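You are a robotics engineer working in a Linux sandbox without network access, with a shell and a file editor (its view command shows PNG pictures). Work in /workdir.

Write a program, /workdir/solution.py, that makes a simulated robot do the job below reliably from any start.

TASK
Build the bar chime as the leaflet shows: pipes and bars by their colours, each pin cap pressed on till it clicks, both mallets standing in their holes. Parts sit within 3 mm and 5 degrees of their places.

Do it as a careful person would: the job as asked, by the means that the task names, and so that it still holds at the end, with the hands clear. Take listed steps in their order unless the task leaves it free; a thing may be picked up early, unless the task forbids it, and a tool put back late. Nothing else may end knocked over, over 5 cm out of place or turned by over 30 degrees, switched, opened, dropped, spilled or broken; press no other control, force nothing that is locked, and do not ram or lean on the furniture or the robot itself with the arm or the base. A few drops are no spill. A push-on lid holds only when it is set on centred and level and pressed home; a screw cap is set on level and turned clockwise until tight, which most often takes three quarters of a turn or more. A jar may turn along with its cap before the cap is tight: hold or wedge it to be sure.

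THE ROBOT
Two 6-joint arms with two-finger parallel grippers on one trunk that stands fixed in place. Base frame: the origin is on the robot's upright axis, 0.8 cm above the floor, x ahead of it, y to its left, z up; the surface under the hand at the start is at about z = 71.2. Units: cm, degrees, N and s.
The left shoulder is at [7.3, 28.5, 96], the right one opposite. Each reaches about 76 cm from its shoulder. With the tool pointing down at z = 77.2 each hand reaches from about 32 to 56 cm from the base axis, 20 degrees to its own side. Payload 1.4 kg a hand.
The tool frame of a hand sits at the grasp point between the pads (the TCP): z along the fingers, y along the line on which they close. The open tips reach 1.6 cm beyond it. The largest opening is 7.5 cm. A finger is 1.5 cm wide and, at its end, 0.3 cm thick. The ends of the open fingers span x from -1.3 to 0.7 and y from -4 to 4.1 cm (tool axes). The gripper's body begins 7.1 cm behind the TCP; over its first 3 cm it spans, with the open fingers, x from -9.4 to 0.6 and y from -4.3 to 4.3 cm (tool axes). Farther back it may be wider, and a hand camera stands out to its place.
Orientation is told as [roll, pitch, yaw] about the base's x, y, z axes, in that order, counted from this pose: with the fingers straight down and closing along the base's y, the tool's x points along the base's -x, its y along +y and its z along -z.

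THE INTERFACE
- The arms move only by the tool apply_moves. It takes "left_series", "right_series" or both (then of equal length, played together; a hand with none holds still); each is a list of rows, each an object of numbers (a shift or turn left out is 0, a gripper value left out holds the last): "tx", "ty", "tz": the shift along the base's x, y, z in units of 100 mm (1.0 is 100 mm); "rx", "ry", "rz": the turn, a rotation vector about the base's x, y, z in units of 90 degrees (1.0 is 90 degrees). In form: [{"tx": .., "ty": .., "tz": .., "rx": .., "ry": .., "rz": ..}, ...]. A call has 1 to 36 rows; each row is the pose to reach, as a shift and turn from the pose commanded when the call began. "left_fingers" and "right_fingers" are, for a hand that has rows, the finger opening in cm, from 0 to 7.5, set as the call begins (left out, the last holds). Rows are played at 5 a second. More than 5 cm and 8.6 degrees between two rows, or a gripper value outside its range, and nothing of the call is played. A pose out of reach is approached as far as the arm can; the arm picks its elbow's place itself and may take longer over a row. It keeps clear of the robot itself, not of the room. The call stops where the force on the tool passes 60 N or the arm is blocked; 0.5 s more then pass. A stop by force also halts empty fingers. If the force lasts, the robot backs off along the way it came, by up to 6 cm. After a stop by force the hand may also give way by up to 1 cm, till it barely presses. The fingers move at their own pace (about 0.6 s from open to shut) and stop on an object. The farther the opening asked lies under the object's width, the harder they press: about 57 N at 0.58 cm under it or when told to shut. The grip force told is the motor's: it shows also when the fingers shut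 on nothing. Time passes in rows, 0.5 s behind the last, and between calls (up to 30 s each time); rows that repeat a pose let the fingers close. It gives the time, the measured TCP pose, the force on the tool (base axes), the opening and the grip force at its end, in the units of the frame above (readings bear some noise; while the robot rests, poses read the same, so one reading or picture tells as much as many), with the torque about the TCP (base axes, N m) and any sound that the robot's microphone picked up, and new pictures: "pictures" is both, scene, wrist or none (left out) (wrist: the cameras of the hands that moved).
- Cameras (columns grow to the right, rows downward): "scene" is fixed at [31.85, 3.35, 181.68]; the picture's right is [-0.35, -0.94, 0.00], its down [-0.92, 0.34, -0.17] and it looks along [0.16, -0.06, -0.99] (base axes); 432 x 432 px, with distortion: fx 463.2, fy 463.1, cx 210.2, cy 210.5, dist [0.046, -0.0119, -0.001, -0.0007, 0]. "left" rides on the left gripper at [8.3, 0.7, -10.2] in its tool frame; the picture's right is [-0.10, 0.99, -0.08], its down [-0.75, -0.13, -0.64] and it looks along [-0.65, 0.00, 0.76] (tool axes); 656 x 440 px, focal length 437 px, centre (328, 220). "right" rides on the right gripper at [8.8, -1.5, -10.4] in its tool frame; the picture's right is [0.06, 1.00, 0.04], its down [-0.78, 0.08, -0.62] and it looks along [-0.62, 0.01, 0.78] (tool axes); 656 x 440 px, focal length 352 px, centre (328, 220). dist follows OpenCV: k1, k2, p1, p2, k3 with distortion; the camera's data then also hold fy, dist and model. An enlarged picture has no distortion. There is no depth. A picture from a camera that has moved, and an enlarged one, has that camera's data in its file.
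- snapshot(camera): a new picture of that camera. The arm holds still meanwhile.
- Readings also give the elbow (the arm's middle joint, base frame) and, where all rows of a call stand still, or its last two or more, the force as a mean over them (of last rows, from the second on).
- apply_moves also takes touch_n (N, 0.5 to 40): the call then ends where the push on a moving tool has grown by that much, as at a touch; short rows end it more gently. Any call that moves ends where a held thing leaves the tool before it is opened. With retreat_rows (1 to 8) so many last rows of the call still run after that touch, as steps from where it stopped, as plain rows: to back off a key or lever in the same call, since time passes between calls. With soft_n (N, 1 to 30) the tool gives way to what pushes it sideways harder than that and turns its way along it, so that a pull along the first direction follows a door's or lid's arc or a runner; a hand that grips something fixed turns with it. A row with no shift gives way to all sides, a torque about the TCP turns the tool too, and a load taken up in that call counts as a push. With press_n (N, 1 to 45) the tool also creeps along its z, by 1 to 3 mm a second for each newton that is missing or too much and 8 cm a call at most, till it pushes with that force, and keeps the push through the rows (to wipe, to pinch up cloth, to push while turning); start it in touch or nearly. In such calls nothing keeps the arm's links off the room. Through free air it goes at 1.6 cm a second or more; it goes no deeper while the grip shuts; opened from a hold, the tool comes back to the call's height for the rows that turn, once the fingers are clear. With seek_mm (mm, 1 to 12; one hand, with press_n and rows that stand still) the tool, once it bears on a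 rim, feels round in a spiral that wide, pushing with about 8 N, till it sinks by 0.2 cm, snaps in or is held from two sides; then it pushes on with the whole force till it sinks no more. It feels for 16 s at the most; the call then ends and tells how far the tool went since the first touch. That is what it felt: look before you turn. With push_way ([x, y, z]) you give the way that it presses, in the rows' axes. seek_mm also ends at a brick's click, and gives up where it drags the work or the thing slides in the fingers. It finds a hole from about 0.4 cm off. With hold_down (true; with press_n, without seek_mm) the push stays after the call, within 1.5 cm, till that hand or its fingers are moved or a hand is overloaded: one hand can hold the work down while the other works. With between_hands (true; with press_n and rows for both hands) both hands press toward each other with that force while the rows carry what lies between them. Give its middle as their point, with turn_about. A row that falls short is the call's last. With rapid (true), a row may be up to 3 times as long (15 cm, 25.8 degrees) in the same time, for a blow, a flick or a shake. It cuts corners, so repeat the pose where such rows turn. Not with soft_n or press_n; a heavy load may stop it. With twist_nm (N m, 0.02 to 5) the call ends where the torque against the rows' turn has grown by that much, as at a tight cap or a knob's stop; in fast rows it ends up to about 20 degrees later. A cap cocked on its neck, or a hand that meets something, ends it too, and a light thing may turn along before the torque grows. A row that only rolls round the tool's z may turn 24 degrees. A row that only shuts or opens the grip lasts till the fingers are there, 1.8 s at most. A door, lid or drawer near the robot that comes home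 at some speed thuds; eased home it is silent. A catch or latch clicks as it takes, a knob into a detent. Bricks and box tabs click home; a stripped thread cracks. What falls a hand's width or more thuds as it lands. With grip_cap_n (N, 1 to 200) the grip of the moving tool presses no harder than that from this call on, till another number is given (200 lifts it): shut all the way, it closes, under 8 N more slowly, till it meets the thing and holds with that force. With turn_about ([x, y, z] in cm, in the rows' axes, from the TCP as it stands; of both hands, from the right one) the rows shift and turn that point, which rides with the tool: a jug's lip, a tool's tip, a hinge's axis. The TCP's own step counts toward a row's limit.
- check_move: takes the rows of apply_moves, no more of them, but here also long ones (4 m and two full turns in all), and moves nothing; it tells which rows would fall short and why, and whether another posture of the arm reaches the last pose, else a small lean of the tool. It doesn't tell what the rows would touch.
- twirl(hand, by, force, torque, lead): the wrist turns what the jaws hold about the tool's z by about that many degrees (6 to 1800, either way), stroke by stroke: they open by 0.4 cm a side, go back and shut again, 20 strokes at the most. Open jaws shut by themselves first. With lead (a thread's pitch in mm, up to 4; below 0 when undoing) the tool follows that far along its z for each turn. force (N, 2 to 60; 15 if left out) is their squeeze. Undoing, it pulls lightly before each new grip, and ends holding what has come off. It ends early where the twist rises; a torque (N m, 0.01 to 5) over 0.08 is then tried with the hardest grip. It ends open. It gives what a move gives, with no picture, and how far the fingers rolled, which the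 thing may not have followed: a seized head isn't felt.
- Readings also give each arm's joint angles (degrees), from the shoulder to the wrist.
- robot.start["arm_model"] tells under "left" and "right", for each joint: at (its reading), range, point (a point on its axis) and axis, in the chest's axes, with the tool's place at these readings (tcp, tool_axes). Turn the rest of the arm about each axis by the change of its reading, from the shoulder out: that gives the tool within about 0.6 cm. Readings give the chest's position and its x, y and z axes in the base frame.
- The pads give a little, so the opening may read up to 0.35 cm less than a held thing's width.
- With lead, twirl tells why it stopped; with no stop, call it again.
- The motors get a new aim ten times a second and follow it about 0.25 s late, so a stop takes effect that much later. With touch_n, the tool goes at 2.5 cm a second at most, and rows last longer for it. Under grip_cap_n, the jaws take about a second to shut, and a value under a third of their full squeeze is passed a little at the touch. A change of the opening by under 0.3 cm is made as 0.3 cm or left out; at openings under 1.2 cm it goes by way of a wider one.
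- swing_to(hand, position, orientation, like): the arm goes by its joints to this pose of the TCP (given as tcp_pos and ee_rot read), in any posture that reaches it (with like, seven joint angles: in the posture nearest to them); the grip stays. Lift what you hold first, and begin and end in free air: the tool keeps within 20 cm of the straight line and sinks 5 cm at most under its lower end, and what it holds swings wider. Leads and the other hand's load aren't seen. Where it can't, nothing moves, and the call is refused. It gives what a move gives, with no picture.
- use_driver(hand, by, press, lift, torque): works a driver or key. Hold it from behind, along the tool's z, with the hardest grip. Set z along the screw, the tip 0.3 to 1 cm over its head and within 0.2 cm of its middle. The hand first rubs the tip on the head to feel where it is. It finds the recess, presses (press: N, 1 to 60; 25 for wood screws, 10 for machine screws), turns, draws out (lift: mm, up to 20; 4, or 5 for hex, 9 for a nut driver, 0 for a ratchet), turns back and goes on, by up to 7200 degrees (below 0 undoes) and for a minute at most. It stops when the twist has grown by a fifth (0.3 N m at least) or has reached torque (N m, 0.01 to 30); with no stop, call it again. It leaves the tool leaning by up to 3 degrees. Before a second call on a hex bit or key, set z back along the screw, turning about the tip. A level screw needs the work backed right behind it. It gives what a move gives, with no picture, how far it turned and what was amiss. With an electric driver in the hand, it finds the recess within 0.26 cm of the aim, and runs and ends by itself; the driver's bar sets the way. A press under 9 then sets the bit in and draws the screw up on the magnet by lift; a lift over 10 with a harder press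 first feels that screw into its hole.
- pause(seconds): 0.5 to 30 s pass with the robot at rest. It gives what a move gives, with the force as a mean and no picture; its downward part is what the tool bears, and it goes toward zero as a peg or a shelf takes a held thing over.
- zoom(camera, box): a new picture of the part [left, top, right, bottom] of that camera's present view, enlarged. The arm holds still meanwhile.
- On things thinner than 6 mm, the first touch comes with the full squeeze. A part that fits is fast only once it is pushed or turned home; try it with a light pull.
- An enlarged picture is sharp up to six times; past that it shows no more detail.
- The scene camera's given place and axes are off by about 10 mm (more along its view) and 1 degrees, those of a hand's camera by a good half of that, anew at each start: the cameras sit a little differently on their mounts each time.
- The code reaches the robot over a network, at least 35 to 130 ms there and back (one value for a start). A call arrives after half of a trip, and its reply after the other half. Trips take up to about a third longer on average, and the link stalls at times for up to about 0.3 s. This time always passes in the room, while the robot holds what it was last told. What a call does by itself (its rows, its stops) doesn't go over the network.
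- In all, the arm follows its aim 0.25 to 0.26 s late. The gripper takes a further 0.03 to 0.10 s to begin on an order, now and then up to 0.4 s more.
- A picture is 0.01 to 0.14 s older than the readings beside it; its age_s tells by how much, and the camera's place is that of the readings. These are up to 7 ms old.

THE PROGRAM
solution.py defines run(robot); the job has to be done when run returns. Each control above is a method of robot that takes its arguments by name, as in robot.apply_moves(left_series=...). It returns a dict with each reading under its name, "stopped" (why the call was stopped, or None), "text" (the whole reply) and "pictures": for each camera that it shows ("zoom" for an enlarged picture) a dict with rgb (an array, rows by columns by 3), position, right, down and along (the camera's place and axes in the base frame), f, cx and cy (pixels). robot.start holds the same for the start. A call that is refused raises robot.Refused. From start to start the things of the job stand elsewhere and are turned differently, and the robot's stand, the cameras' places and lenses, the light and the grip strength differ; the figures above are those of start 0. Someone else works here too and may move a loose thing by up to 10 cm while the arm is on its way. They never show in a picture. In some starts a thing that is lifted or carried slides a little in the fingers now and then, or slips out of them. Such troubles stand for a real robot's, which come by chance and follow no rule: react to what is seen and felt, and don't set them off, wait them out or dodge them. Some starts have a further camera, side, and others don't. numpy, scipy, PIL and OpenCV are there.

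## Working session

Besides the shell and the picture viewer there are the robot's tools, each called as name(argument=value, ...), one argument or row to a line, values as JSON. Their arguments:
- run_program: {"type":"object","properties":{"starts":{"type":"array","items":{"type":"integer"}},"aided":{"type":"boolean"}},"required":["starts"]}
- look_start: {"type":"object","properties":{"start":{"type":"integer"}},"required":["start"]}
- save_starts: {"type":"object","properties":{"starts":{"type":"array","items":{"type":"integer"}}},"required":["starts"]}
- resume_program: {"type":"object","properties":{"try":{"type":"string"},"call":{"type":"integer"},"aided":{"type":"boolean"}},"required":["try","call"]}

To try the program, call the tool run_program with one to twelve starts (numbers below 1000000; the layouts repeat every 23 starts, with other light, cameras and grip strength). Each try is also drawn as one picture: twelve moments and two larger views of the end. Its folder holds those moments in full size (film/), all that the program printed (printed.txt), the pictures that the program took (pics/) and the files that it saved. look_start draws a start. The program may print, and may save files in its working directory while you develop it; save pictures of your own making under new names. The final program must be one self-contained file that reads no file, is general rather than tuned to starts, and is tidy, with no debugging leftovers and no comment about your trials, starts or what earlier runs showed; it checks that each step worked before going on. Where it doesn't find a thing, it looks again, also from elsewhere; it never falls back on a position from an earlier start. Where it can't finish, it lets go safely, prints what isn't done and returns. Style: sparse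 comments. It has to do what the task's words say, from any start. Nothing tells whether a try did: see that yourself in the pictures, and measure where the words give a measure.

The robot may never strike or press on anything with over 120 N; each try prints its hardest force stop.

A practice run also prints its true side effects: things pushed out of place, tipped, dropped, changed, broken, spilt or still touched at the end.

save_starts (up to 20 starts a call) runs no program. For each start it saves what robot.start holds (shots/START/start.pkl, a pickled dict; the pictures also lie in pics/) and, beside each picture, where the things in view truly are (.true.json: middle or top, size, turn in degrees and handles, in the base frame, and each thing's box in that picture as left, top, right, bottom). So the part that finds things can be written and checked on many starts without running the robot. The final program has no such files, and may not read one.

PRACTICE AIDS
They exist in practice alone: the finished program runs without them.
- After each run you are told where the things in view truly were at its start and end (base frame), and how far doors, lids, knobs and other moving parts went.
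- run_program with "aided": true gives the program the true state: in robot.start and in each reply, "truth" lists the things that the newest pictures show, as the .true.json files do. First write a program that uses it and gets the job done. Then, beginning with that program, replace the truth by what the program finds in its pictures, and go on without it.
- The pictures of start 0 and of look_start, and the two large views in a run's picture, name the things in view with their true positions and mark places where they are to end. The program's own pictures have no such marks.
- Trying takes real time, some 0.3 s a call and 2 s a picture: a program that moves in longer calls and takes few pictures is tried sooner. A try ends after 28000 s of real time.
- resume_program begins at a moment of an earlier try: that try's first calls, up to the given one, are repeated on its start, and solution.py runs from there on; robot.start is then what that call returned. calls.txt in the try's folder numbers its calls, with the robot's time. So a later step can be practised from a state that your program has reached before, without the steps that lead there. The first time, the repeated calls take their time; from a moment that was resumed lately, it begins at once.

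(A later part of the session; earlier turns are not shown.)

```bash
cd /workdir; cat src/1_vis.py src/2_kit.py
```

```text
import functools
import itertools
from collections import namedtuple
from contextlib import suppress

import cv2
import numpy as np
from scipy.linalg import block_diag
from scipy.optimize import least_squares, linear_sum_assignment
from scipy.sparse.csgraph import dijkstra
from scipy.spatial import ConvexHull
from scipy.spatial.distance import cdist
from scipy.spatial.transform import Rotation

UP = np.array([0.0, 0.0, 1.0])
BACKDROP = (170, 170, 175)
DIM = 12.0


# ---------------------------------------------------------------- geometry

def unit(v):
    v = np.asarray(v, float)
    return v / np.maximum(np.linalg.norm(v, axis=-1, keepdims=True), 1e-12)


def pose(p=(0, 0, 0), R=None):
    T = np.eye(4)
    T[:3, 3] = p
    if R is not None:
        T[:3, :3] = R
    return T


def turn(rotvec_deg):
    return Rotation.from_rotvec(np.array(rotvec_deg, float), degrees=True).as_matrix()


def rotvec(R):
    return Rotation.from_matrix(np.array(R[:3, :3])).as_rotvec(degrees=True)


def inv(T):
    return pose(-T[:3, :3].T @ T[:3, 3], T[:3, :3].T)


def carry(T, points):
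    return np.asarray(points, float) @ T[:3, :3].T + T[:3, 3]


def nudged(T, step):
    """T shifted by step[:3] (cm) and turned about its own origin by step[3:] (degrees)."""
    return pose(T[:3, 3] + step[:3], turn(step[3:]) @ T[:3, :3])


def offset(A, B):
    """The step that nudges B onto A."""
    return np.r_[A[:3, 3] - B[:3, 3], rotvec(A[:3, :3] @ B[:3, :3].T)]


def raised(T, height):
    lifted = T.copy()
    lifted[..., 2, 3] += height
    return lifted


def swing(a, b):
    """The smallest turn (a rotation vector in degrees) from direction a to direction b."""
    axis = np.cross(a, b)
    return unit(axis + [1e-9, 0, 0]) * np.degrees(np.arctan2(np.linalg.norm(axis), np.dot(a, b)))


def spun(T, angle):
    return T @ pose(R=turn((0, 0, angle)))


# ---------------------------------------------------------------- pictures

class View:
    """A picture with its camera; T is the camera's pose (right, down, along)."""

    def __init__(self, picture):
        self.rgb = np.asarray(picture["rgb"], np.float32)
        u, _, v = np.linalg.svd(np.array([picture[k] for k in ("right", "down", "along")], float).T)
        self.told = pose(picture["position"], u @ v)
        self.T = self.told
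        self.f = float(picture["f"])
        self.centre = np.array([picture["cx"], picture["cy"]], float) - 0.5
        self.size = np.array(self.rgb.shape[1::-1])
        self.tint, self.gain = 0j, 1.0
        if picture.get("dist") is not None:
            lens = np.array([[self.f, 0, self.centre[0]], [0, self.f, self.centre[1]], [0, 0, 1]])
            raw = lens.copy()
            raw[1, 1] = picture.get("fy", self.f)
            self.rgb = cv2.undistort(self.rgb, raw, np.array(picture["dist"], float), None, lens)

    def project(self, points):
        q = (np.asarray(points, float) - self.T[:3, 3]) @ self.T[:3, :3]
        return q[..., :2] / np.maximum(q[..., 2:], 1e-3) * self.f + self.centre

    def rays(self, pixels):
        x = (np.asarray(pixels, float) - self.centre) / self.f
        return unit(np.concatenate([x, np.ones_like(x[..., :1])], -1) @ self.T[:3, :3].T)

    def on_level(self, pixels, z):
        d = self.rays(pixels)
        return self.T[:3, 3] + d * (z - self.T[2, 3]) / d[..., 2:]

    def shifted(self, T, shift):
        """T moved so that it shows so many pixels farther on, on its level rather than up or down."""
        eye, ray, weights = self.T[:3, 3], self.rays(self.project(T[:3, 3]) + shift), np.array([1, 1, 10])
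        return pose(eye + ray * ((T[:3, 3] - eye) @ (weights * ray)) / (ray @ (weights * ray)), T[:3, :3])

    def inside(self, pixels, margin=3):
        return ((pixels > margin) & (pixels < self.size - 1 - margin)).all(-1)

    def slope(self, corner, cells, shrink):
        """The direction of the colour change in a shrunk window of the picture (3 along x, 3 along y)."""
        window = cv2.warpAffine(self.rgb, np.c_[np.eye(2), -corner], tuple(cells * shrink),
                                flags=cv2.INTER_NEAREST, borderMode=cv2.BORDER_REPLICATE)
        small = np.log(cv2.GaussianBlur(cv2.resize(window, tuple(cells), interpolation=cv2.INTER_AREA), (0, 0), 0.8) + DIM)
        g = np.concatenate([cv2.Sobel(small, -1, 1, 0), cv2.Sobel(small, -1, 0, 1)], 2) / 8
        return g / (np.linalg.norm(g, axis=2, keepdims=True) + 0.04)

    def scale(self, point):
        """Pixels per cm at this point."""
        return self.f / max((point - self.T[:3, 3]) @ self.T[:3, 2], 1.0)

    def sample(self, pixels):
        grid = np.asarray(pixels, np.float32)
        flat = grid.reshape(len(grid), -1, 2)
        out = cv2.remap(self.rgb, flat[..., 0], flat[..., 1], cv2.INTER_LINEAR, borderMode=cv2.BORDER_REPLICATE)
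        return out.reshape(grid.shape[:-1] + (3,))

    def tint_at(self, pixels):
        """The mean colour at these pixels, without the picture's own cast."""
        return np.mean(chroma(self.sample(np.atleast_2d(pixels)))) - self.tint

    def sharpen(self, tiles):
        """Enlarges the picture and lays enlarged tiles into it, matched to its colours."""
        gain = tiles[0].f / self.f
        coarse = cv2.resize(self.rgb, None, fx=gain, fy=gain, interpolation=cv2.INTER_LINEAR)
        self.rgb, self.f, self.centre = coarse.copy(), tiles[0].f, (self.centre + 0.5) * gain - 0.5
        self.size = np.array(coarse.shape[1::-1])
        for tile in tiles:
            k = self.f / tile.f
            laid = cv2.warpAffine(np.dstack([tile.rgb, np.ones_like(tile.rgb[..., 0])]),
                                  np.c_[k * np.eye(2), self.centre - k * tile.centre], tuple(self.size))
            covered = laid[..., 3] > 0.99
            fine = laid[covered, :3]
            self.rgb[covered] = fine * np.median((coarse[covered] + 1) / (fine + 1), axis=0)


def chroma(rgb):
    """Colour without brightness, as a complex number whose angle is the hue."""
    return np.log(np.asarray(rgb, np.float32) + DIM) @ (np.exp(2j * np.pi * np.arange(3) / 3) / 1.225)


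def hue_gap(tint, rgb):
    return np.abs(np.angle(tint * np.conj(chroma(rgb))))


def grain(rgb, floor):
    """The way the edges run at each pixel, as a complex number with twice the angle of their normal."""
    light = np.log(cv2.GaussianBlur(rgb, (0, 0), 0.7) + DIM)
    slope = (cv2.Sobel(light, -1, 1, 0) + 1j * cv2.Sobel(light, -1, 0, 1)) / 8
    return np.mean(slope ** 2, axis=2) / (np.mean(abs(slope) ** 2, axis=2) + floor ** 2)


# ---------------------------------------------------------------- shapes

class Solid:
    """A convex shape in its body's axes, held as planes for ray casting."""

    rounding = 0.0

    def __init__(self, corners, colour, drawn=True):
        self.corners = np.asarray(corners, float)
        self.colour = np.array(colour, float)
        self.drawn = drawn
        self.planes = np.unique(ConvexHull(self.corners).equations.round(6), axis=0)
        self.middle = (self.corners.min(0) + self.corners.max(0)) / 2
        self.half = self.corners.max(0) - self.middle
        self.radius = np.linalg.norm(self.corners - self.middle, axis=1).max()

    def faces(self, eye, points):
        """Which points of its surface are not hidden by the shape itself."""
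        front = self.planes[self.planes[:, :3] @ eye + self.planes[:, 3] > 0]
        return (points @ front[:, :3].T + front[:, 3] > -0.04).any(1)

    def hit(self, eye, rays):
        """Distance along each ray (inf where it misses) and the normal there."""
        slope = rays @ self.planes[:, :3].T
        slope[np.abs(slope) < 1e-9] = 1e-9
        t = -(self.planes[:, :3] @ eye + self.planes[:, 3]) / slope
        entry = np.where(slope < 0, t, -np.inf)
        near, far = entry.max(1), np.where(slope > 0, t, np.inf).min(1)
        return np.where((near < far) & (near > 0), near, np.inf), self.planes[entry.argmax(1), :3]


def line_samples(a, b, step):
    n = int(np.clip(np.linalg.norm(b - a) / step, 1, 40))
    return a + np.outer((np.arange(n) + 0.5) / n, b - a), np.tile(unit(b - a), (n, 1))


def ring_samples(centre, u, v, step):
    n = int(np.clip(2 * np.pi * np.linalg.norm(u) / step, 10, 60))
    a = np.arange(n)[:, None] * 2 * np.pi / n
    return centre + np.cos(a) * u + np.sin(a) * v, unit(np.cos(a) * v - np.sin(a) * u)


class Block(Solid):
    """A six-sided shape, its corners ordered by x, then y, then z."""

    def outline(self, eye, step):
        return [line_samples(self.corners[i], self.corners[i | bit], step)
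                for i in range(8) for bit in (1, 2, 4) if not i & bit]


class Box(Block):
    def __init__(self, x, y, length, width, bottom, top, colour, drawn=True):
        super().__init__([(x + i * length / 2, y + j * width / 2, z)
                          for i in (-1, 1) for j in (-1, 1) for z in (bottom, top)], colour, drawn)


class Round(Solid):
    """An upright cylinder or cone stump; a very flat one stands for a hole or a mark."""

    def __init__(self, x, y, radius, bottom, top, colour, top_radius=None, drawn=True):
        self.ends = [(np.array([x, y, bottom]), radius), (np.array([x, y, top]), top_radius or radius)]
        self.rounding = radius
        a = np.arange(24) * np.pi / 12
        ring = np.c_[np.cos(a), np.sin(a), 0 * a]
        super().__init__(np.vstack([c + r * ring for c, r in self.ends]), colour, drawn)

    def outline(self, eye, step):
        (low, r0), (high, r1) = self.ends
        rings = [ring_samples(c, np.array([r, 0, 0]), np.array([0, r, 0]), step) for c, r in self.ends]
        if high[2] - low[2] < 0.04:
            return rings[1:]
        e = eye - low
        ratio = (r0 + (r1 - r0) * e[2] / (high[2] - low[2])) / max(np.hypot(e[0], e[1]), 1e-6)
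        if abs(ratio) < 1:
            for side in (-1, 1):
                a = np.arctan2(e[1], e[0]) + side * np.arccos(ratio)
                out = np.array([np.cos(a), np.sin(a), 0])
                rings.append(line_samples(low + r0 * out, high + r1 * out, step))
        return rings


class Ball:
    drawn = True

    def __init__(self, z, radius, colour):
        self.middle, self.radius, self.colour = np.array([0, 0, z]), radius, np.array(colour, float)
        self.half, self.rounding = np.full(3, radius), radius

    def faces(self, eye, points):
        return np.ones(len(points), bool)

    def hit(self, eye, rays):
        along = rays @ (self.middle - eye)
        gap = along ** 2 - np.sum((self.middle - eye) ** 2) + self.radius ** 2
        t = along - np.sqrt(np.maximum(gap, 0))
        return np.where((gap > 0) & (t > 0), t, np.inf), unit(eye + t[:, None] * rays - self.middle)

    def outline(self, eye, step):
        d = eye - self.middle
        k = min(self.radius ** 2 / (d @ d), 0.99)
        u = unit(np.cross(d, [0.3, 0.9, 0.1])) * self.radius * np.sqrt(1 - k)
        return [ring_samples(self.middle + k * d, u, np.cross(unit(d), u), step)]


class Body:
    def __init__(self, solids, T=None):
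        self.solids, self.T = solids, T
        self.low = np.min([s.middle - s.half for s in solids], axis=0)
        self.high = np.max([s.middle + s.half for s in solids], axis=0)

    def gaps(self, centres, radii, most):
        """How far each of these spheres stays from the body, counted up to most."""
        local = carry(inv(self.T), centres.reshape(-1, 3))
        radii = np.broadcast_to(radii, centres.shape[:-1]).ravel()
        gaps, near = np.full(len(local), float(most)), np.arange(len(local))
        for k in (2, 1, 0):
            along = local[near, k]
            near = near[np.maximum(self.low[k] - along, along - self.high[k]) < radii[near] + most]
        local, radii = local[near], radii[near]
        for solid in self.solids if len(near) else ():
            if solid.half[2] > 0.02:
                x, y, z = (np.abs(local - solid.middle) - solid.half).T
                level = beyond(x + solid.rounding, y + solid.rounding) - solid.rounding
                gaps[near] = np.minimum(gaps[near], beyond(level, z) - radii)
        return gaps.reshape(centres.shape[:-1])


def beyond(a, b):
    """The signed distance from a corner, given the distances from its two sides."""
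    return np.where((a > 0) & (b > 0), np.sqrt(a * a + b * b), np.maximum(a, b))


def cast(view, pixels, bodies):
    """What each pixel shows: distance, id of the solid and its rough colour."""
    rays = view.rays(pixels)
    depth, owner = np.full(len(rays), np.inf), np.zeros(len(rays), np.int64)
    colour = np.tile(np.array(BACKDROP, float), (len(rays), 1))
    for body in bodies:
        eye, local = carry(inv(body.T), view.T[:3, 3]), rays @ body.T[:3, :3]
        for solid in body.solids:
            d = solid.middle - eye
            near = np.flatnonzero(d @ d - (local @ d) ** 2 < solid.radius ** 2)
            if len(near):
                t, normal = solid.hit(eye, local[near])
                first = t < depth[near]
                k = near[first]
                depth[k], owner[k] = t[first], id(solid)
                colour[k] = np.outer(0.55 + 0.45 * np.maximum(normal[first] @ body.T[2, :3], 0), solid.colour)
    return depth, owner, colour


class Edges:
    """The visible edge points of one body in one view, with the colour step expected across each."""

    def __init__(self, view, body, others, spacing=5.0, limit=900):
        self.view, self.body = view, body
        eye = carry(inv(body.T), view.T[:3, 3])
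        points, tangents, owner = [], [], []
        for solid in body.solids:
            if solid.drawn:
                p, t = map(np.vstack, zip(*solid.outline(eye, spacing * np.linalg.norm(solid.middle - eye) / view.f)))
                front = solid.faces(eye, p)
                points.append(p[front])
                tangents.append(t[front])
                owner.append(np.full(front.sum(), id(solid)))
        self.points, self.tangents, self.owner = np.vstack(points), np.vstack(tangents), np.concatenate(owner)
        self.keep(view.inside(self.pixels()))
        pixels, normals = self.pixels(), self.normals()
        bodies = [body] + [b for b in others if b is not body]
        n = len(pixels)
        depth, owner, colour = cast(view, np.vstack([pixels - 1.6 * normals, pixels + 1.6 * normals]), bodies)
        depth, owner, colour = depth.reshape(2, n), owner.reshape(2, n), colour.reshape(2, n, 3)
        distance = np.linalg.norm(self.points - eye, axis=1)
        slack = 0.05 + 7 * distance / view.f
        step = np.log(colour[1] + DIM) - np.log(colour[0] + DIM)
        own = owner == self.owner
        size = np.linalg.norm(step, axis=1)
        grey = (owner[0] != owner[1]) & (size < 1.5) & (abs(chroma(colour)) < 0.12).all(0)
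        chosen = np.flatnonzero(own.any(0) & (own | (depth > distance - slack)).all(0) & (grey | (size > 0.1)))
        chosen = chosen[np.linspace(0, len(chosen) - 1, min(limit, len(chosen))).astype(int)]
        self.keep(chosen)
        self.step, self.grey = unit(step[chosen]), grey[chosen]

    def keep(self, which):
< truncated lines 354-410 >
...np.einsum("pnc,nc->pn", self.view.slope(np.zeros(2), cells, shrink)[y, x], self.expected_slopes())
        return np.sum(np.maximum(along, 0) ** 2, axis=1)

    def best_shift(self, reach, shrink):
        """The picture shift (pixels) at which the edges agree best with the picture, and how well."""
        n = int(np.ceil(reach / shrink))
        pixels = self.pixels()
        shown = self.view.inside(pixels, 0)
        if not shown.any():
            return np.zeros(2), 0.0
        corner = np.floor(pixels[shown].min(0)) - (n + 2) * shrink
        cells = ((pixels[shown] - corner + 0.5) // shrink).astype(int)
        slope = self.view.slope(corner, cells.max(0) + n + 3, shrink)
        score = np.zeros((2 * n + 1, 2 * n + 1), np.float32)
        for (x, y), w in zip(cells, self.expected_slopes()[shown]):
            score += np.maximum(slope[y - n:y + n + 1, x - n:x + n + 1] @ w, 0) ** 2
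        y, x = np.unravel_index(score.argmax(), score.shape) if score.any() else (n, n)
        return shrink * np.array([x - n, y - n], float), float(score.max()) / len(pixels)

    def best_run(self, field, reach):
        """The picture shift at which the most edge runs with the field's grain, and how much of it (cm)."""
        pixels, n = self.pixels(), int(reach)
        lengths = 7.5 / np.exp(-cdist(pixels, pixels) ** 2 / 18).sum(1) / self.view.scale(self.body.T[:3, 3])
        field, score = np.pad(field, n), np.zeros((2 * n + 1, 2 * n + 1))
        for (x, y), way, length in zip(pixels.round().astype(int), (self.normals() @ [1, -1j]) ** 2, lengths):
            score += length * ((field[y:y + 2 * n + 1, x:x + 2 * n + 1] * way).real - 0.1)
        y, x = np.unravel_index(score.argmax(), score.shape)
        return np.array([x - n, y - n], float), score.max()


def support(edge_sets):
    """The share of the expected edge points that the pictures bear out, and their number."""
    count = sum(len(e.points) for e in edge_sets)
    return sum(e.support() * len(e.points) for e in edge_sets) / max(count, 1), count


class Unknown:
    """A pose to be fitted, shared by some bodies or views; spread is its covariance beforehand."""

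    def __init__(self, things, spread):
        self.things, self.prior, self.firmness = things, things[0].T, np.linalg.inv(spread)
        if getattr(things[0], "is_round", False):  # its spin doesn't show, so it is held
            self.firmness[3:, 3:] += 100 * np.outer(self.prior[:3, 2], self.prior[:3, 2])

    @property
    def T(self):
        return self.things[0].T

    def put(self, T):
        for thing in self.things:
            thing.T = T

    def effect(self, edges, points, slopes):
        sign = (edges.body in self.things) - (edges.view in self.things)
        return sign * np.c_[slopes, np.radians(np.cross(points - self.T[:3, 3], slopes))]


def refine(unknowns, make_edges, reaches):
    """Moves bodies and views till the edges fit; gives the last edges and the covariance."""
    firmness = block_diag(*[u.firmness for u in unknowns])
    for reach in reaches:
        edge_sets = make_edges()
        for edges in edge_sets:
            edges.match(reach)
        for _ in range(3):
            H, g = firmness, firmness @ np.concatenate([offset(u.T, u.prior) for u in unknowns])
            for edges in edge_sets:
                points, slopes = edges.gradients()
                J, e = np.hstack([u.effect(edges, points, slopes) for u in unknowns]), edges.errors()
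                w = edges.weight / (1 + (e / (0.4 + reach / 4)) ** 2) / (0.5 + reach / 4) ** 2
                H, g = H + J.T @ (J * w[:, None]), g + J.T @ (w * e)
            for u, step in zip(unknowns, np.linalg.solve(H, -g).reshape(-1, 6)):
                u.put(nudged(u.T, step))
    return edge_sets, np.linalg.inv(H)


def loose(shift, angle):
    """A pose covariance from standard deviations in cm and degrees."""
    return np.diag(np.r_[np.ones(3) * shift, np.ones(3) * angle] ** 2)


def aim_roughly(view, body, others, reach, turns=(0,), zooms=(0,)):
    """Turns the view's camera so that the body falls about where the picture shows it."""
    edges, start = Edges(view, body, others, limit=300), view.T
    if len(edges.points) < 20:
        return
    distance = np.linalg.norm(carry(body.T, edges.points).mean(0) - start[:3, 3])
    tries = []
    for angle in turns:
        for zoom in zooms:
            view.T = nudged(start, np.r_[start[:3, 2] * zoom * distance, start[:3, 2] * angle])
            shift, score = edges.best_shift(reach, 3)
            middle = edges.pixels().mean(0)
            tries.append((score, nudged(view.T, np.r_[0, 0, 0, swing(view.rays(middle + shift), view.rays(middle))])))
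    view.T = max(tries, key=lambda t: t[0])[1]


# ---------------------------------------------------------------- the kit (cm, at scale 1)

COLOURS = ("red", "orange", "yellow", "green", "blue", "purple")
PAINT = ((200, 49, 42), (235, 112, 45), (230, 200, 55), (60, 150, 70), (55, 80, 180), (122, 60, 180))
VIVID = (0.45, 0.55, 0.45, 0.3, 0.22, 0.2)
WOOD, BROWN, STEEL, FELT = (225, 180, 135), (165, 85, 65), (150, 150, 155), (105, 130, 110)
WHITE, SHADE, BLACK = (235, 230, 230), (45, 40, 35), (30, 30, 30)

FRAME_SIZE = (12.96, 29.32, 7.79)
WALL, PITCH, PAD_TOP, NEAR_PIN, FAR_PIN = 2.283, 4.1, 1.476, 1.83, 1.24
PIN_X = (5.259, 4.968, 4.680, 4.316, 4.054, 3.736)
MALLET_HOLE, CAP_GAP = (4.935, 13.535), 0.15
MAT, RAIL, STAND = 1.33, 0.89, 2.87
STANDS = ((-0.96, -23.84), (-0.96, -32.41))
PIPE_HEIGHTS = (7.33, 6.47, 5.71, 4.76, 4.18, 3.43)
BAR_LENGTHS = (19.03, 18.01, 16.95, 15.61, 14.67, 13.52)
ROUGH_DECK_Z = 80.6
CELL = 0.125


def frame_solids(s):
    """The frame about the middle of its deck: x towards the mallet holes, y towards red."""
    width, length, height = np.array(FRAME_SIZE) * s
    solids = [Box(0, 0, width, length - 2 * WALL * s, -0.74 * s, 0, WOOD)]
    for side in (1, -1):
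        solids.append(Box(0, side * (length - WALL * s) / 2, width, WALL * s, -height, 0, BROWN))
        solids.append(Round(MALLET_HOLE[0] * s, side * MALLET_HOLE[1] * s, 0.435 * s, -0.01, 0.005, SHADE))
    for i, paint in enumerate(PAINT):
        y, top = (2.5 - i) * PITCH * s, PAD_TOP * s
        solids.append(Round(0, y, 1.2 * s, -0.01, 0.005, SHADE))
        for x, pin in ((-PIN_X[i] * s, NEAR_PIN * s), (PIN_X[i] * s, FAR_PIN * s)):
            solids += [Box(x, y, 1.1 * s, 2.44 * s, 0, 1.319 * s, BROWN),
                       Box(x, y, 1.1 * s, 2.44 * s, 1.319 * s, top, paint),
                       Round(x, y, 0.227 * s, top, top + pin - 0.12 * s, STEEL)]
    return solids


def board_solids(s):
    """The mat that holds the frame, with its cleats, rails and stands, in the frame's axes."""
    z = -FRAME_SIZE[2] * s
    strips = [(x, 28.44, 0.9, 20.96, RAIL) for x in (-8.57, -18.11)]
    for side in (1, -1):
        strips += [(-16.68, side * 4.77, 9.08, 0.9, RAIL), (side * 7.01, 0, 0.89, 23.43, 0.71),
                   (0, side * 15.23, 8.98, 0.89, 0.71)]
    return ([Box(-7.66 * s, 0, 30.52 * s, 81.95 * s, z - MAT * s, z, FELT)]
            + [Box(x * s, y * s, a * s, b * s, z, z + h * s, WOOD) for x, y, a, b, h in strips]
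            + [Round(x * s, y * s, 1.29 * s, z, z + STAND * s, WOOD) for x, y in STANDS])


def room_solids(s):
    """The table, and the space kept free for the leaflet and the side walls, in the frame's axes."""
    z = -(FRAME_SIZE[2] + MAT) * s
    return ([Box(0, 0, 200, 300, z - 20, z, BACKDROP, False), Box(35, 0, 30, 70, z, z + 45, WHITE, False)]
            + [Box(0, y, 300, 40, z, z + 100, BACKDROP, False) for y in (-81, 81)])


def find_frame(view):
    """The frame's rough pose: a drawing of it from above is matched against the flattened picture."""
    cell = 0.3
    xs, ys = np.meshgrid(np.arange(-24, 25) * cell, np.arange(-51, 52) * cell, indexing="ij")
    above = View(dict(rgb=np.zeros((1, 1, 3)), position=(0, 0, 500), right=(1, 0, 0), down=(0, -1, 0),
                      along=(0, 0, -1), f=500, cx=0, cy=0))
    drawn = [Body(frame_solids(1) + [Box(0, 0, 40, 40, -9, -8, FELT)], pose())]
    pattern = cast(above, above.project(np.c_[xs.ravel(), ys.ravel(), 0 * xs.ravel()]), drawn)[2]

    def tints(rgb):
        light = np.log(cv2.GaussianBlur(rgb.astype(np.float32), (0, 0), 0.8) + DIM)
        return light - 0.6 * light.mean(2, keepdims=True)

    pattern = tints(pattern.reshape(xs.shape + (3,)))
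    steps = np.arange(-190, 191) * cell
    grid = np.stack(np.meshgrid(steps, steps, [0], indexing="ij"), -1)[:, :, 0]
    tries = []
    for yaw in range(-180, 180, 4):
        T = pose((50, 5, ROUGH_DECK_Z), turn((0, 0, yaw)))
        score = cv2.matchTemplate(tints(view.sample(view.project(carry(T, grid)))), pattern, cv2.TM_CCOEFF_NORMED)
        i, j = np.unravel_index(score.argmax(), score.shape)
        tries.append((score[i, j], T @ pose(grid[i + 24, j + 51])))
    return max(tries, key=lambda t: t[0])


def beads(bottom, top, radius):
    """Spheres (x, y, z, radius) along the z axis."""
    return [(0, 0, z, radius) for z in np.linspace(bottom, top, int((top - bottom) / 0.8) + 2)]


class Part(Body):
    """A loose part about the point by which it is gripped; its z is up when it sits in its place.

    width: between the fingers; length: from the origin down to its lower end; bite: how far beyond the TCP
    the origin is held; seat: its place in the frame's axes; entry: how far it sinks from the first touch to there;
    rests: the ways it can lie, each with the origin's height; spins: the turns about z that change nothing.
    """

    is_round = True
    spins = range(0, 360, 15)
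    shifts = (0,)
    tilts = (-45, -35, -25, -12, 0, 10, 18, 25, 32, 39, 45, 52, 60, 70, 90, 125, 140)
    colour = None
    drop = 0.0
    reach = 0.9
    half_hidden = (0,)

    def __init__(self, name, solids, spheres):
        super().__init__(solids)
        self.name, self.spheres, self.done = name, np.array(spheres), False
        self.foot = np.array([0, 0, -self.length])
        choices = list(itertools.product(self.tilts, self.shifts, self.bites))
        self.grips = np.array([pose((shift, 0, 0), facing(0, tilt)) @ pose((0, 0, -bite))
                               for tilt, shift, bite in choices])
        self.grip_costs = np.array([min(abs(tilt - 15) / 32, 1.8) ** 2 + np.interp(abs(shift), (0, 3.5, 6), (0, 0.6, 5))
                                    + 8 * (bite - self.bites[0]) for tilt, shift, bite in choices])

    def mouths(self):
        """Where along the frame's x the part meets its hole or pins, and how far it sinks there."""
        return [(0, self.entry)]

    def spun_like(self, T):
        """The present pose, turned about its axis to be nearest to T."""
        return min((spun(self.T, angle) for angle in self.spins), key=lambda S: np.linalg.norm(offset(S, T)[3:]))

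    def variants(self):
        """The poses that look like the present one from afar."""
        return [self.T]


def lying(lean, height, step):
    return [(turn((0, 0, yaw)) @ turn((0, lean, 0)), height) for yaw in range(0, 360, step)]


class Pipe(Part):
    bites = (0.8,)
    drop = 0.6

    def __init__(self, i, s):
        half, self.length, self.width = 0.55 * s, (PIPE_HEIGHTS[i] - 0.55) * s, 2.76 * s
        solids = [Round(0, 0, 1.14 * s, -self.length, -half, (95, 100, 95)),
                  Round(0, 0, 1.39 * s, -half, half, PAINT[i])]
        for z in (half, -self.length):
            solids += [Round(0, 0, 1.145 * s, z - 0.005, z + 0.005, WHITE),
                       Round(0, 0, s, z - 0.01, z + 0.01, (80, 80, 85))]
        super().__init__(COLOURS[i] + " pipe", solids, beads(1.1 - self.length, -0.5, 1.4 * s))
        self.colour, self.seat, self.entry = i, pose((0, (2.5 - i) * PITCH * s, half)), self.length - half
        self.rests = [(np.eye(3), self.length), (turn((180, 0, 0)), half)] + lying(90 - 14 / self.entry, 1.42 * s, 15)
        self.set_downs = self.rests[:1] + self.rests[2::4]


class Bar(Part):
    bites = (1.1, 1.35)
    reach = 2.5
    half_hidden = (0, -4.5, 4.5)
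    is_round = False
    spins = (0, 180)
    shifts = (0, -2, 2, -3.5, 3.5, -6, 6)
    tilts = (-38, -25, -12, 0, 10, 18, 25, 32, 39)

    def __init__(self, i, s):
        self.length, self.width, self.span = 0.38 * s, 2.465 * s, BAR_LENGTHS[i] * s
        solids = [Box(0, 0, self.span, self.width, -self.length, self.length, PAINT[i])]
        solids += [Round(x * PIN_X[i] * s, 0, 0.36 * s, self.length - 0.005, self.length + 0.005, SHADE)
                   for x in (1, -1)]
        spheres = [(x * (self.span / 2 - 0.3), y * s, 0, self.length)
                   for x in np.linspace(-1, 1, 19) for y in (-0.9, 0, 0.9)]
        super().__init__(COLOURS[i] + " bar", solids, spheres)
        self.colour, self.entry = i, NEAR_PIN * s
        self.seat = pose((0, (2.5 - i) * PITCH * s, PAD_TOP * s + self.length))
        self.rests = lying(0, self.length, 4)[:45]
        self.set_downs = self.rests[::9]
        self.pins = np.array([(-PIN_X[i], NEAR_PIN), (PIN_X[i], FAR_PIN)]) * s

    def mouths(self):
        return self.pins

    def variants(self):
        return [raised(self.T, z) @ pose(R=turn((0, lean, 0))) for z in (-0.8, -0.4, 0, 0.3) for lean in (0, -6, 6)]


class Cap(Part):
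    bites = (1.15, 1.4)
    pushed = 0

    def __init__(self, s):
        self.length, self.width = 0.9 * s, 1.335 * s
        solids = [Round(0, 0, 0.668 * s, -self.length, 0.21 * s, WHITE),
                  Round(0, 0, 0.668 * s, 0.21 * s, 0.435 * s, WHITE, 0.482 * s),
                  Round(0, 0, 0.33 * s, -self.length - 0.005, -self.length + 0.005, WHITE)]
        super().__init__("pin cap", solids, [(0, 0, -0.23 * s, 0.7 * s)])
        self.seat, self.entry = None, (NEAR_PIN - 0.76 - CAP_GAP) * s
        self.rests = [(np.eye(3), self.length), (turn((180, 0, 0)), 0.435 * s)] + lying(90, 0.668 * s, 10)
        self.set_downs = self.rests[:1] + self.rests[2::6]

    def variants(self):
        x, y, z = carry(self.T, self.spheres[0, :3])
        return [pose((x, y, z - self.width / 2 + height), R) for R, height in self.rests]


class Mallet(Part):
    bites = (0.5, 0.85)
    tilts = (-25, -12, 0, 10, 20, 30, 40, 50, 60, 70, 80, 90)

    def __init__(self, s):
        self.length, self.width = 16.1 * s, 2.17 * s
        solids = [Round(0, 0, 0.37 * s, -self.length, -1.02 * s, (215, 160, 105)), Ball(0, 1.08 * s, BLACK)]
        super().__init__("mallet", solids, beads(0.4 - self.length, -1, 0.45 * s) + [(0, 0, 0, 1.08 * s)])
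        self.seat, self.entry = None, STAND * s
        self.in_socket = hinged(loose((0.06, 0.06, 0.3), 3), UP * (self.length - self.entry / 2))
        self.rests = lying(87.5, 1.08 * s, 4)
        self.set_downs = self.rests[::15]

    def leans(self, upright):
        """The ways it may lean in a socket."""
        foot = pose((0, 0, -self.length))
        return [upright @ foot @ pose(R=turn((x, y, 0))) @ inv(foot)
                for x in np.linspace(-3, 3, 5) for y in np.linspace(-3, 3, 5)]
```

```bash
cd /workdir; sed -n 350,412p src/1_vis.py; cat src/3_arm.py
```

```text
        self.keep(chosen)
        self.step, self.grey = unit(step[chosen]), grey[chosen]

    def keep(self, which):
        self.points, self.tangents, self.owner = self.points[which], self.tangents[which], self.owner[which]

    def pixels(self):
        return self.view.project(carry(self.body.T, self.points))

    def normals(self):
        ahead = self.view.project(carry(self.body.T, self.points + 0.01 * self.tangents)) - self.pixels()
        return unit(ahead[:, ::-1] * [1, -1])

    def match(self, reach):
        """Looks along each normal for the edge; sets normal, found (pixels) and weight (0 where none)."""
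        pixels, self.normal = self.pixels(), self.normals()
        self.found, self.weight = pixels, np.zeros(len(pixels))
        if not len(pixels):
            return
        k = np.arange(-int(reach) - 3, int(reach) + 4)
        grid = pixels[:, None] + k[:, None] * self.normal[:, None]
        side = (self.normal[:, ::-1] * [1, -1])[:, None]
        profile = sum(self.view.sample(grid + s * side) for s in (-2, -1, 0, 1, 2)) / 5
        slope = (profile[:, 3:-1] - profile[:, 1:-3]) + 0.5 * (profile[:, 4:] - profile[:, :-4])
        step = np.log(profile[:, 4:] + DIM) - np.log(profile[:, :-4] + DIM)
        size, contrast = np.linalg.norm(slope, axis=2), np.linalg.norm(step, axis=2) * self.view.gain
        agree = np.einsum("nkc,nc->nk", unit(step), self.step)
        agree[self.grey] = np.maximum(agree[self.grey], 0.6)  # grey on grey may be lighter or darker
        score = (contrast / (contrast + 0.15) * np.clip((agree + 0.1) / 0.8, 0, 1) * (contrast > 0.07))[:, 1:-1]
        a, b, c = size[:, :-2], size[:, 1:-1], size[:, 2:]
        score = score * ((b >= a) & (b > c))
        best = (score * np.exp(-0.7 * (k[3:-3] / reach) ** 2)).argmax(1)
        row = np.arange(len(best))
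        a, b, c = a[row, best], b[row, best], c[row, best]
        shift = k[3:-3][best] + np.clip(0.5 * (c - a) / np.maximum(2 * b - a - c, 1e-6), -0.5, 0.5)
        self.found, self.weight = pixels + shift[:, None] * self.normal, score[row, best]

    def errors(self):
        return np.sum((self.pixels() - self.found) * self.normal, axis=1)

    def support(self, within=1.5, which=...):
        borne_out = ((self.weight > 0.25) & (np.abs(self.errors()) < within))[which]
        return float(borne_out.mean()) if len(borne_out) else 0.0

    def gradients(self):
        """The points in the base frame, and how each one's error changes as it moves."""
        points, view = carry(self.body.T, self.points), self.view
        q = (points - view.T[:3, 3]) @ view.T[:3, :3]
        g = np.c_[self.normal, -np.sum(self.normal * q[:, :2], axis=1) / q[:, 2]] * view.f / q[:, 2:]
        return points, g @ view.T[:3, :3].T

    def expected_slopes(self):
        normals = self.normals()
        return np.c_[normals[:, :1] * self.step, normals[:, 1:] * self.step].astype(np.float32)

    def agreement(self, poses, shrink):
        """How well the edges agree with the picture for each of these poses of the body."""
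        pixels = self.view.project(self.points @ poses[:, :3, :3].swapaxes(1, 2) + poses[:, None, :3, 3])
        cells = self.view.size // shrink
        x, y = np.moveaxis(((pixels + 0.5) // shrink).clip(0, cells - 1).astype(int), -1, 0)
        along = np.einsum("pnc,nc->pn", self.view.slope(np.zeros(2), cells, shrink)[y, x], self.expected_slopes())
        return np.sum(np.maximum(along, 0) ** 2, axis=1)



# ---------------------------------------------------------------- the arms

DOWN = np.diag([-1.0, 1.0, -1.0])
SHOULDER, UPPER_ARM, FOREARM, WRIST, HAND = 2.0, 26.4, (24.5, 6.0), 7.4, (16.63, 4.4)
FOLDED = (-26, 109, 72, 90, 0)
SHAKE = np.array([0.6, 0.5, -1.0, 1.0, 1.0, 1.0])
GIVE = 32.8 / np.array([80, 80, 80, 11, 10, 10])  # (180 / pi)^2 / 100 over each joint's stiffness (N m / rad)
SAG = np.array([[0, 0.43, 0, 0, 0, 0], [0, 0.26, 0.45, 0, 0, 0], [0, 0.08, 0.15, 0.6, 0, 0]])
# Sections of a finger: z, its front and back edge (x), its inner and outer face (y).
FINGER = np.array([(1.6, 0.68, -0.53, 0, 0.28), (-1.06, 0.685, -2.69, 0.047, 0.747),
                   (-5, 0.725, -6.56, 0.378, 2.365), (-7.1, 0.7, -9.4, 0.4, 3)])
TIP = np.array([0.55, 0, 1.6])


class Trouble(Exception):
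    """A step did not work; the job looks at things again."""


def facing(yaw, tilt):
    """Tool axes with the fingers leaning by tilt from straight down towards the heading yaw."""
    return turn((0, 0, yaw)) @ turn((0, -tilt, 0)) @ DOWN


def trunk_solids():
    """The space that the robot keeps free round its base plate, mast and shoulders."""
    return [Box(0, 0, 37, 91, 77, 84.7, BLACK), Box(-2, 0, 16, 60, 84, 97, BLACK), Round(-4, 0, 4, 84, 160, BLACK),
            Box(4, 0, 28, 14, 135, 170, BLACK)] + [Round(6, y, 7, 84, 101, BLACK) for y in (-30, 30)]


def hand_solids(width):
    solids = [Box(-4.2, 0, 10.4, 9, -20, -7, BLACK, False)]
    for side in (1, -1):
        for piece in (FINGER[:2], FINGER[1:3]):
            corners = [[(front, inner, z), (front, outer, z), (back, inner, z), (back, inner + 0.3, z)]
                       for z, front, back, inner, outer in piece]
            solids.append(Block((np.stack(corners, 1).reshape(8, 3) + [0, width / 2, 0]) * [1, side, 1], BLACK))
        solids.append(Box(-4, side * (width / 2 + 1.8), 10, 3.6, -8, -4.8, BLACK, False))
    return solids


def finger_spheres():
    spheres = []
    for z in (1.47, 1.1, 0.65, 0.1, -0.6, -1.4, -2.4, -3.7, -5.6):
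        front, back, inner, outer = (np.interp(-z, -FINGER[:, 0], column) for column in FINGER.T[1:])
        r = (outer - inner) / 2
        count = int((front - back - 2 * r) / max(0.45, 2 * r)) + 2
        spheres += [(x, inner + r, z, r) for x in np.linspace(front - r, back + r, count)]
    return np.array(spheres)


FINGER_SPHERES = finger_spheres()
PALM_SPHERES = ([(x, y, -9, 2.7) for x in (-1.2, -4.4, -7.6) for y in (-3, 0, 3)]
                + [(-4.4, 0, -13, 4.5), (-4.4, 0, -17, 4.5)])


def sag(q):
    """Degrees by which the links hang beyond what the motors read."""
    return np.sin(np.radians(np.cumsum(q[..., 1:4], -1))) @ SAG


class Arm:
    """One arm. Poses are true ones, corrected by the joint zeros, unless they are called read."""

    def __init__(self, robot, side):
        self.robot, self.side, self.sign = robot, side, 1 if side == "left" else -1
        model = robot.start["arm_model"][side]
        self.base = np.array([*model["point"][0][:2], model["point"][1][2]]) + robot.start["chest position"]
        self.limits = np.delete(np.array(model["range"], float), 2, axis=0)
        self.zero, self.clicked = np.zeros(6), False
        self.note(robot.start)
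        self.aim = self.read
        self.mount = inv(self.read) @ View(robot.start["pictures"][side]).told
        self.load, self.hold = None, None

    def note(self, reply):
        self.reply = reply
        axes = Rotation.from_euler("xyz", reply[self.side + "_ee_rot"], degrees=True).as_matrix() @ DOWN
        self.read = pose(reply[self.side + "_tcp_pos"], axes)
        self.width = reply[self.side + "_width"]
        self.clicked |= any(sound in str(reply.get("heard")) for sound in ("snap", "click"))

    def forward(self, q):
        """Tool poses for joint angles; any leading shape."""
        q = np.radians(np.asarray(q, float))
        heading, pitch = -self.sign * q[..., 0], q[..., 1] + q[..., 2] - np.pi / 2
        angles = np.stack([heading, pitch + q[..., 3], self.sign * (q[..., 4] - np.pi / 2)], -1).reshape(-1, 3)
        roll = np.c_[-self.sign * q[..., 5].ravel(), np.full(len(angles), np.pi / 2)]
        R = (Rotation.from_euler("ZYZ", angles) * Rotation.from_euler("XY", roll)).as_matrix()
        out = (SHOULDER + UPPER_ARM * np.sin(q[..., 1]) + FOREARM[0] * np.cos(pitch) + FOREARM[1] * np.sin(pitch)
               + WRIST * np.cos(pitch + q[..., 3]))
        up = (UPPER_ARM * np.cos(q[..., 1]) - FOREARM[0] * np.sin(pitch) + FOREARM[1] * np.cos(pitch)
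              - WRIST * np.sin(pitch + q[..., 3]))
        T = np.zeros(q.shape[:-1] + (4, 4))
        T[..., :3, :3], T[..., 3, 3] = R.reshape(q.shape[:-1] + (3, 3)), 1
        T[..., :3, 3] = (self.base + np.stack([out * np.cos(heading), out * np.sin(heading), up], -1)
                         + HAND[0] * T[..., :3, 2] + HAND[1] * T[..., :3, 0])
        return T

    def inverse(self, T):
        """Joint angles for tool poses; beyond the reach, those of the stretched arm."""
        x, z = T[..., :3, 0], T[..., :3, 2]
        w = T[..., :3, 3] - HAND[0] * z - HAND[1] * x - self.base
        ahead = unit(w * [1, 1, 0])
        pitch = np.arctan2(-z[..., 2], np.sum(z * ahead, -1))
        swing = np.arcsin(np.clip(np.sum(z * np.cross(UP, ahead), -1), -1, 1))
        out, up = np.sum(w * ahead, -1) - SHOULDER - WRIST * np.cos(pitch), w[..., 2] + WRIST * np.sin(pitch)
        a, b, d = UPPER_ARM, np.hypot(*FOREARM), np.hypot(out, up)
        lift = np.pi / 2 - np.arctan2(up, out) - np.arccos(np.clip((a * a + d * d - b * b) / (2 * a * d), -1, 1))
        elbow = np.arccos(np.clip((d * d - a * a - b * b) / (2 * a * b), -1, 1)) + np.arctan2(*FOREARM[::-1])
        under = -(ahead * np.sin(pitch)[..., None] + UP * np.cos(pitch)[..., None])
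        roll = np.arctan2(np.sum(np.cross(under, x) * z, -1), np.sum(under * x, -1))
        return np.degrees(np.stack([-self.sign * np.arctan2(w[..., 1], w[..., 0]), lift, elbow,
                                    pitch - lift - elbow + np.pi / 2, np.pi / 2 + self.sign * swing,
                                    -self.sign * roll], -1))

    def joints(self, T):
        q = self.inverse(T) - self.zero
        return q - sag(q)

    def leeway(self, T):
        """Degrees left to the nearest joint stop or to a nearly stretched elbow."""
        q = self.joints(T)
        return np.minimum(np.minimum(q - self.limits[:, 0], self.limits[:, 1] - q).min(-1), (q[..., 2] - 30) / 3)

    def true(self, read):
        q = self.inverse(read)
        return self.forward(q + self.zero + sag(q))

    @property
    def T(self):
        return self.true(self.read)

    def hand(self):
        return Body(hand_solids(self.width), self.T)

    def spheres(self, T, width, loaded=True):
        """Centres and radii of spheres that cover the arm, with its load, at the tool poses T."""
        finger = FINGER_SPHERES + [0, width / 2, 0, 0]
        local = [finger, finger * [1, -1, 1, 1], PALM_SPHERES,
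                 np.linspace((1.5, 0, -10.5, 1.2), (*self.mount[:3, 3], 1.9), 4)]
        if loaded and self.load:
            local.append(np.c_[carry(self.hold, self.load.spheres[:, :3]), self.load.spheres[:, 3]])
        local = np.vstack(local)
        q = np.radians(self.inverse(T))[..., None]
        ahead = np.cos(q[..., 0, :]) * [1, 0, 0] - np.sin(q[..., 0, :]) * [0, self.sign, 0]
        lift, slant = q[..., 1, :], q[..., 1, :] + q[..., 2, :] - np.arctan2(*FOREARM[::-1])
        elbow = self.base + SHOULDER * ahead + UPPER_ARM * (np.sin(lift) * ahead + np.cos(lift) * UP)
        wrist = elbow + np.hypot(*FOREARM) * (np.sin(slant) * ahead + np.cos(slant) * UP)
        knuckle = q[..., 1:4, :].sum(-2) - 0.55
        motor = wrist + 8.7 * (np.sin(knuckle) * ahead + np.cos(knuckle) * UP)
        centres = [T[..., None, :3, 3] + local[:, :3] @ T[..., :3, :3].swapaxes(-1, -2),
                   np.linspace(elbow, wrist, 6, axis=-2), motor[..., None, :]]
        return np.concatenate(centres, -2), np.r_[local[:, 3], [5.0] * 7]

    def play(self, reads, fingers=None, **options):
        """Plays poses as rows; gives the reason if a call was stopped."""
        if fingers is not None:
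            options[self.side + "_fingers"] = float(np.clip(fingers, 0, 7.5))
        for first in range(0, len(reads), 36):
            batch = reads[first:first + 36]
            rows = [dict(zip(("tx", "ty", "tz", "rx", "ry", "rz"),
                             map(float, offset(T, self.aim) / [10, 10, 10, 90, 90, 90]))) for T in batch]
            self.note(self.robot.apply_moves(**{self.side + "_series": rows}, **options))
            self.aim = batch[-1]
            stopped = self.reply["stopped"] or "out of reach" in self.reply["text"] and "out of reach"
            if stopped:
                self.take_aim()
                return stopped
        return None

    def take_aim(self):
        """Commands the present pose outright, for when the pose last commanded isn't known."""
        position, orientation, joints = (list(self.reply[f"{self.side}_{name}"])
                                         for name in ("tcp_pos", "ee_rot", "joint angles"))
        self.aim = self.read
        self.note(self.robot.swing_to(hand=self.side, position=position, orientation=orientation, like=joints))

    def rows(self, q, pace):
        """Read poses along a dense list of joint angles, at most pace (cm) apart, easing in and out."""
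        T = self.forward(q)
        turned = Rotation.from_matrix(T[1:, :3, :3] @ T[:-1, :3, :3].transpose(0, 2, 1)).magnitude()
        shifted = np.linalg.norm(np.diff(T[:, :3, 3], axis=0), axis=1)
        along = np.r_[0, np.cumsum(np.maximum(shifted, np.degrees(turned) / 2.1) / pace + 1e-9)]
        n = int(along[-1]) + 3
        speeds = np.minimum(1, np.minimum(np.arange(1, n + 1), np.arange(n, 0, -1)) / 2.5)
        marks = np.cumsum(speeds) / speeds.sum() * along[-1]
        return list(self.forward(np.stack([np.interp(marks, along, column) for column in q.T], -1)))

    def sweep(self, A, B, pace=3.5):
        """Rows from A to B with all joints turning evenly."""
        return self.rows(np.linspace(self.joints(A), self.joints(B), 30), pace)

    def line(self, A, B, pace=1.0):
        """Rows along the straight line from A to B."""
        return self.rows(self.joints(np.array([nudged(A, k * offset(B, A)) for k in np.linspace(0, 1, 12)])), pace)

    def shaken(self, T, size=1.0):
        """A fading shake about T, which lets the joints come to rest in the middle of their friction."""
        return list(self.forward([self.joints(T) + (-1) ** (k // 2) * (1 - (k // 2) / 6) * size * SHAKE
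                                  for k in range(14)]))

    def run(self, rows, fingers=None, **options):
        """Plays rows that nothing should stop."""
        stopped = self.play(rows, fingers, **options)
        if not stopped and np.linalg.norm(offset(self.read, self.aim)[:3]) > 3:
            self.take_aim()
            stopped = "held back"
        if stopped:
            raise Trouble(f"{self.side} arm: {stopped}")

    def fingers(self, width, **options):
        self.run([self.aim] * 3, width, **options)

    def glide(self, T, pace=1.0):
        self.run(self.line(self.true(self.aim), T, pace))

    def dip(self, T, start, end, point=(0, 0, 0)):
        """Settles at the height start over T and sinks slowly to end; gives how far point lagged after each."""
        above, lags = raised(T, start), []
        for rows in (self.line(self.true(self.aim), above, 0.7) + self.shaken(above),
                     self.line(above, raised(T, end), 0.3)):
            self.run(rows)
            lags.append(carry(self.read, point) - carry(self.aim, point))
        return lags

    def pushing(self, T, point, forces):
        """Joint angles at which the joints' springs push point straight down while the tool stays at T."""
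        q = self.joints(T)
        sink = (self.forward(q) - self.forward(q + np.eye(6)))[:, 2] @ [*point, 1]
        low, high = self.limits.T
        return np.clip(q + np.outer(forces, sink * GIVE), low + [1, 1, 25, 1, 1, 1], high - 1)

    def skid(self, T, point):
        """How far point skids sideways for each cm that the tool is sent below what it rests on."""
        shift = (self.forward(self.pushing(T, point, 1)[0]) - self.forward(self.joints(T))) @ [*point, 1]
        return np.clip(shift[:3] / shift[2], -1, 1) * [1, 1, 0]

    def press(self, T, point, forces):
        """Pushes and eases off, with one force after the other till something clicks; gives whether it did."""
        for force in forces:
            q = self.pushing(T, point, np.linspace(0, force, 36))
            if not self.clicked:
                self.play(self.rows(q[:-3], force / 25) + list(self.forward(q[-3:])) + self.rows(q[::-1], 3.5))
        return self.clicked

    def fold(self):
        """Draws the arm in over its own base."""
        above = raised(self.T, max(104 - self.T[2, 3], 0))
        above = above if self.leeway(above) > 0 else self.T
        folded = self.forward([min(self.inverse(above)[0], 30), *FOLDED])
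        self.run(self.sweep(self.T, above) + self.sweep(above, folded))
```

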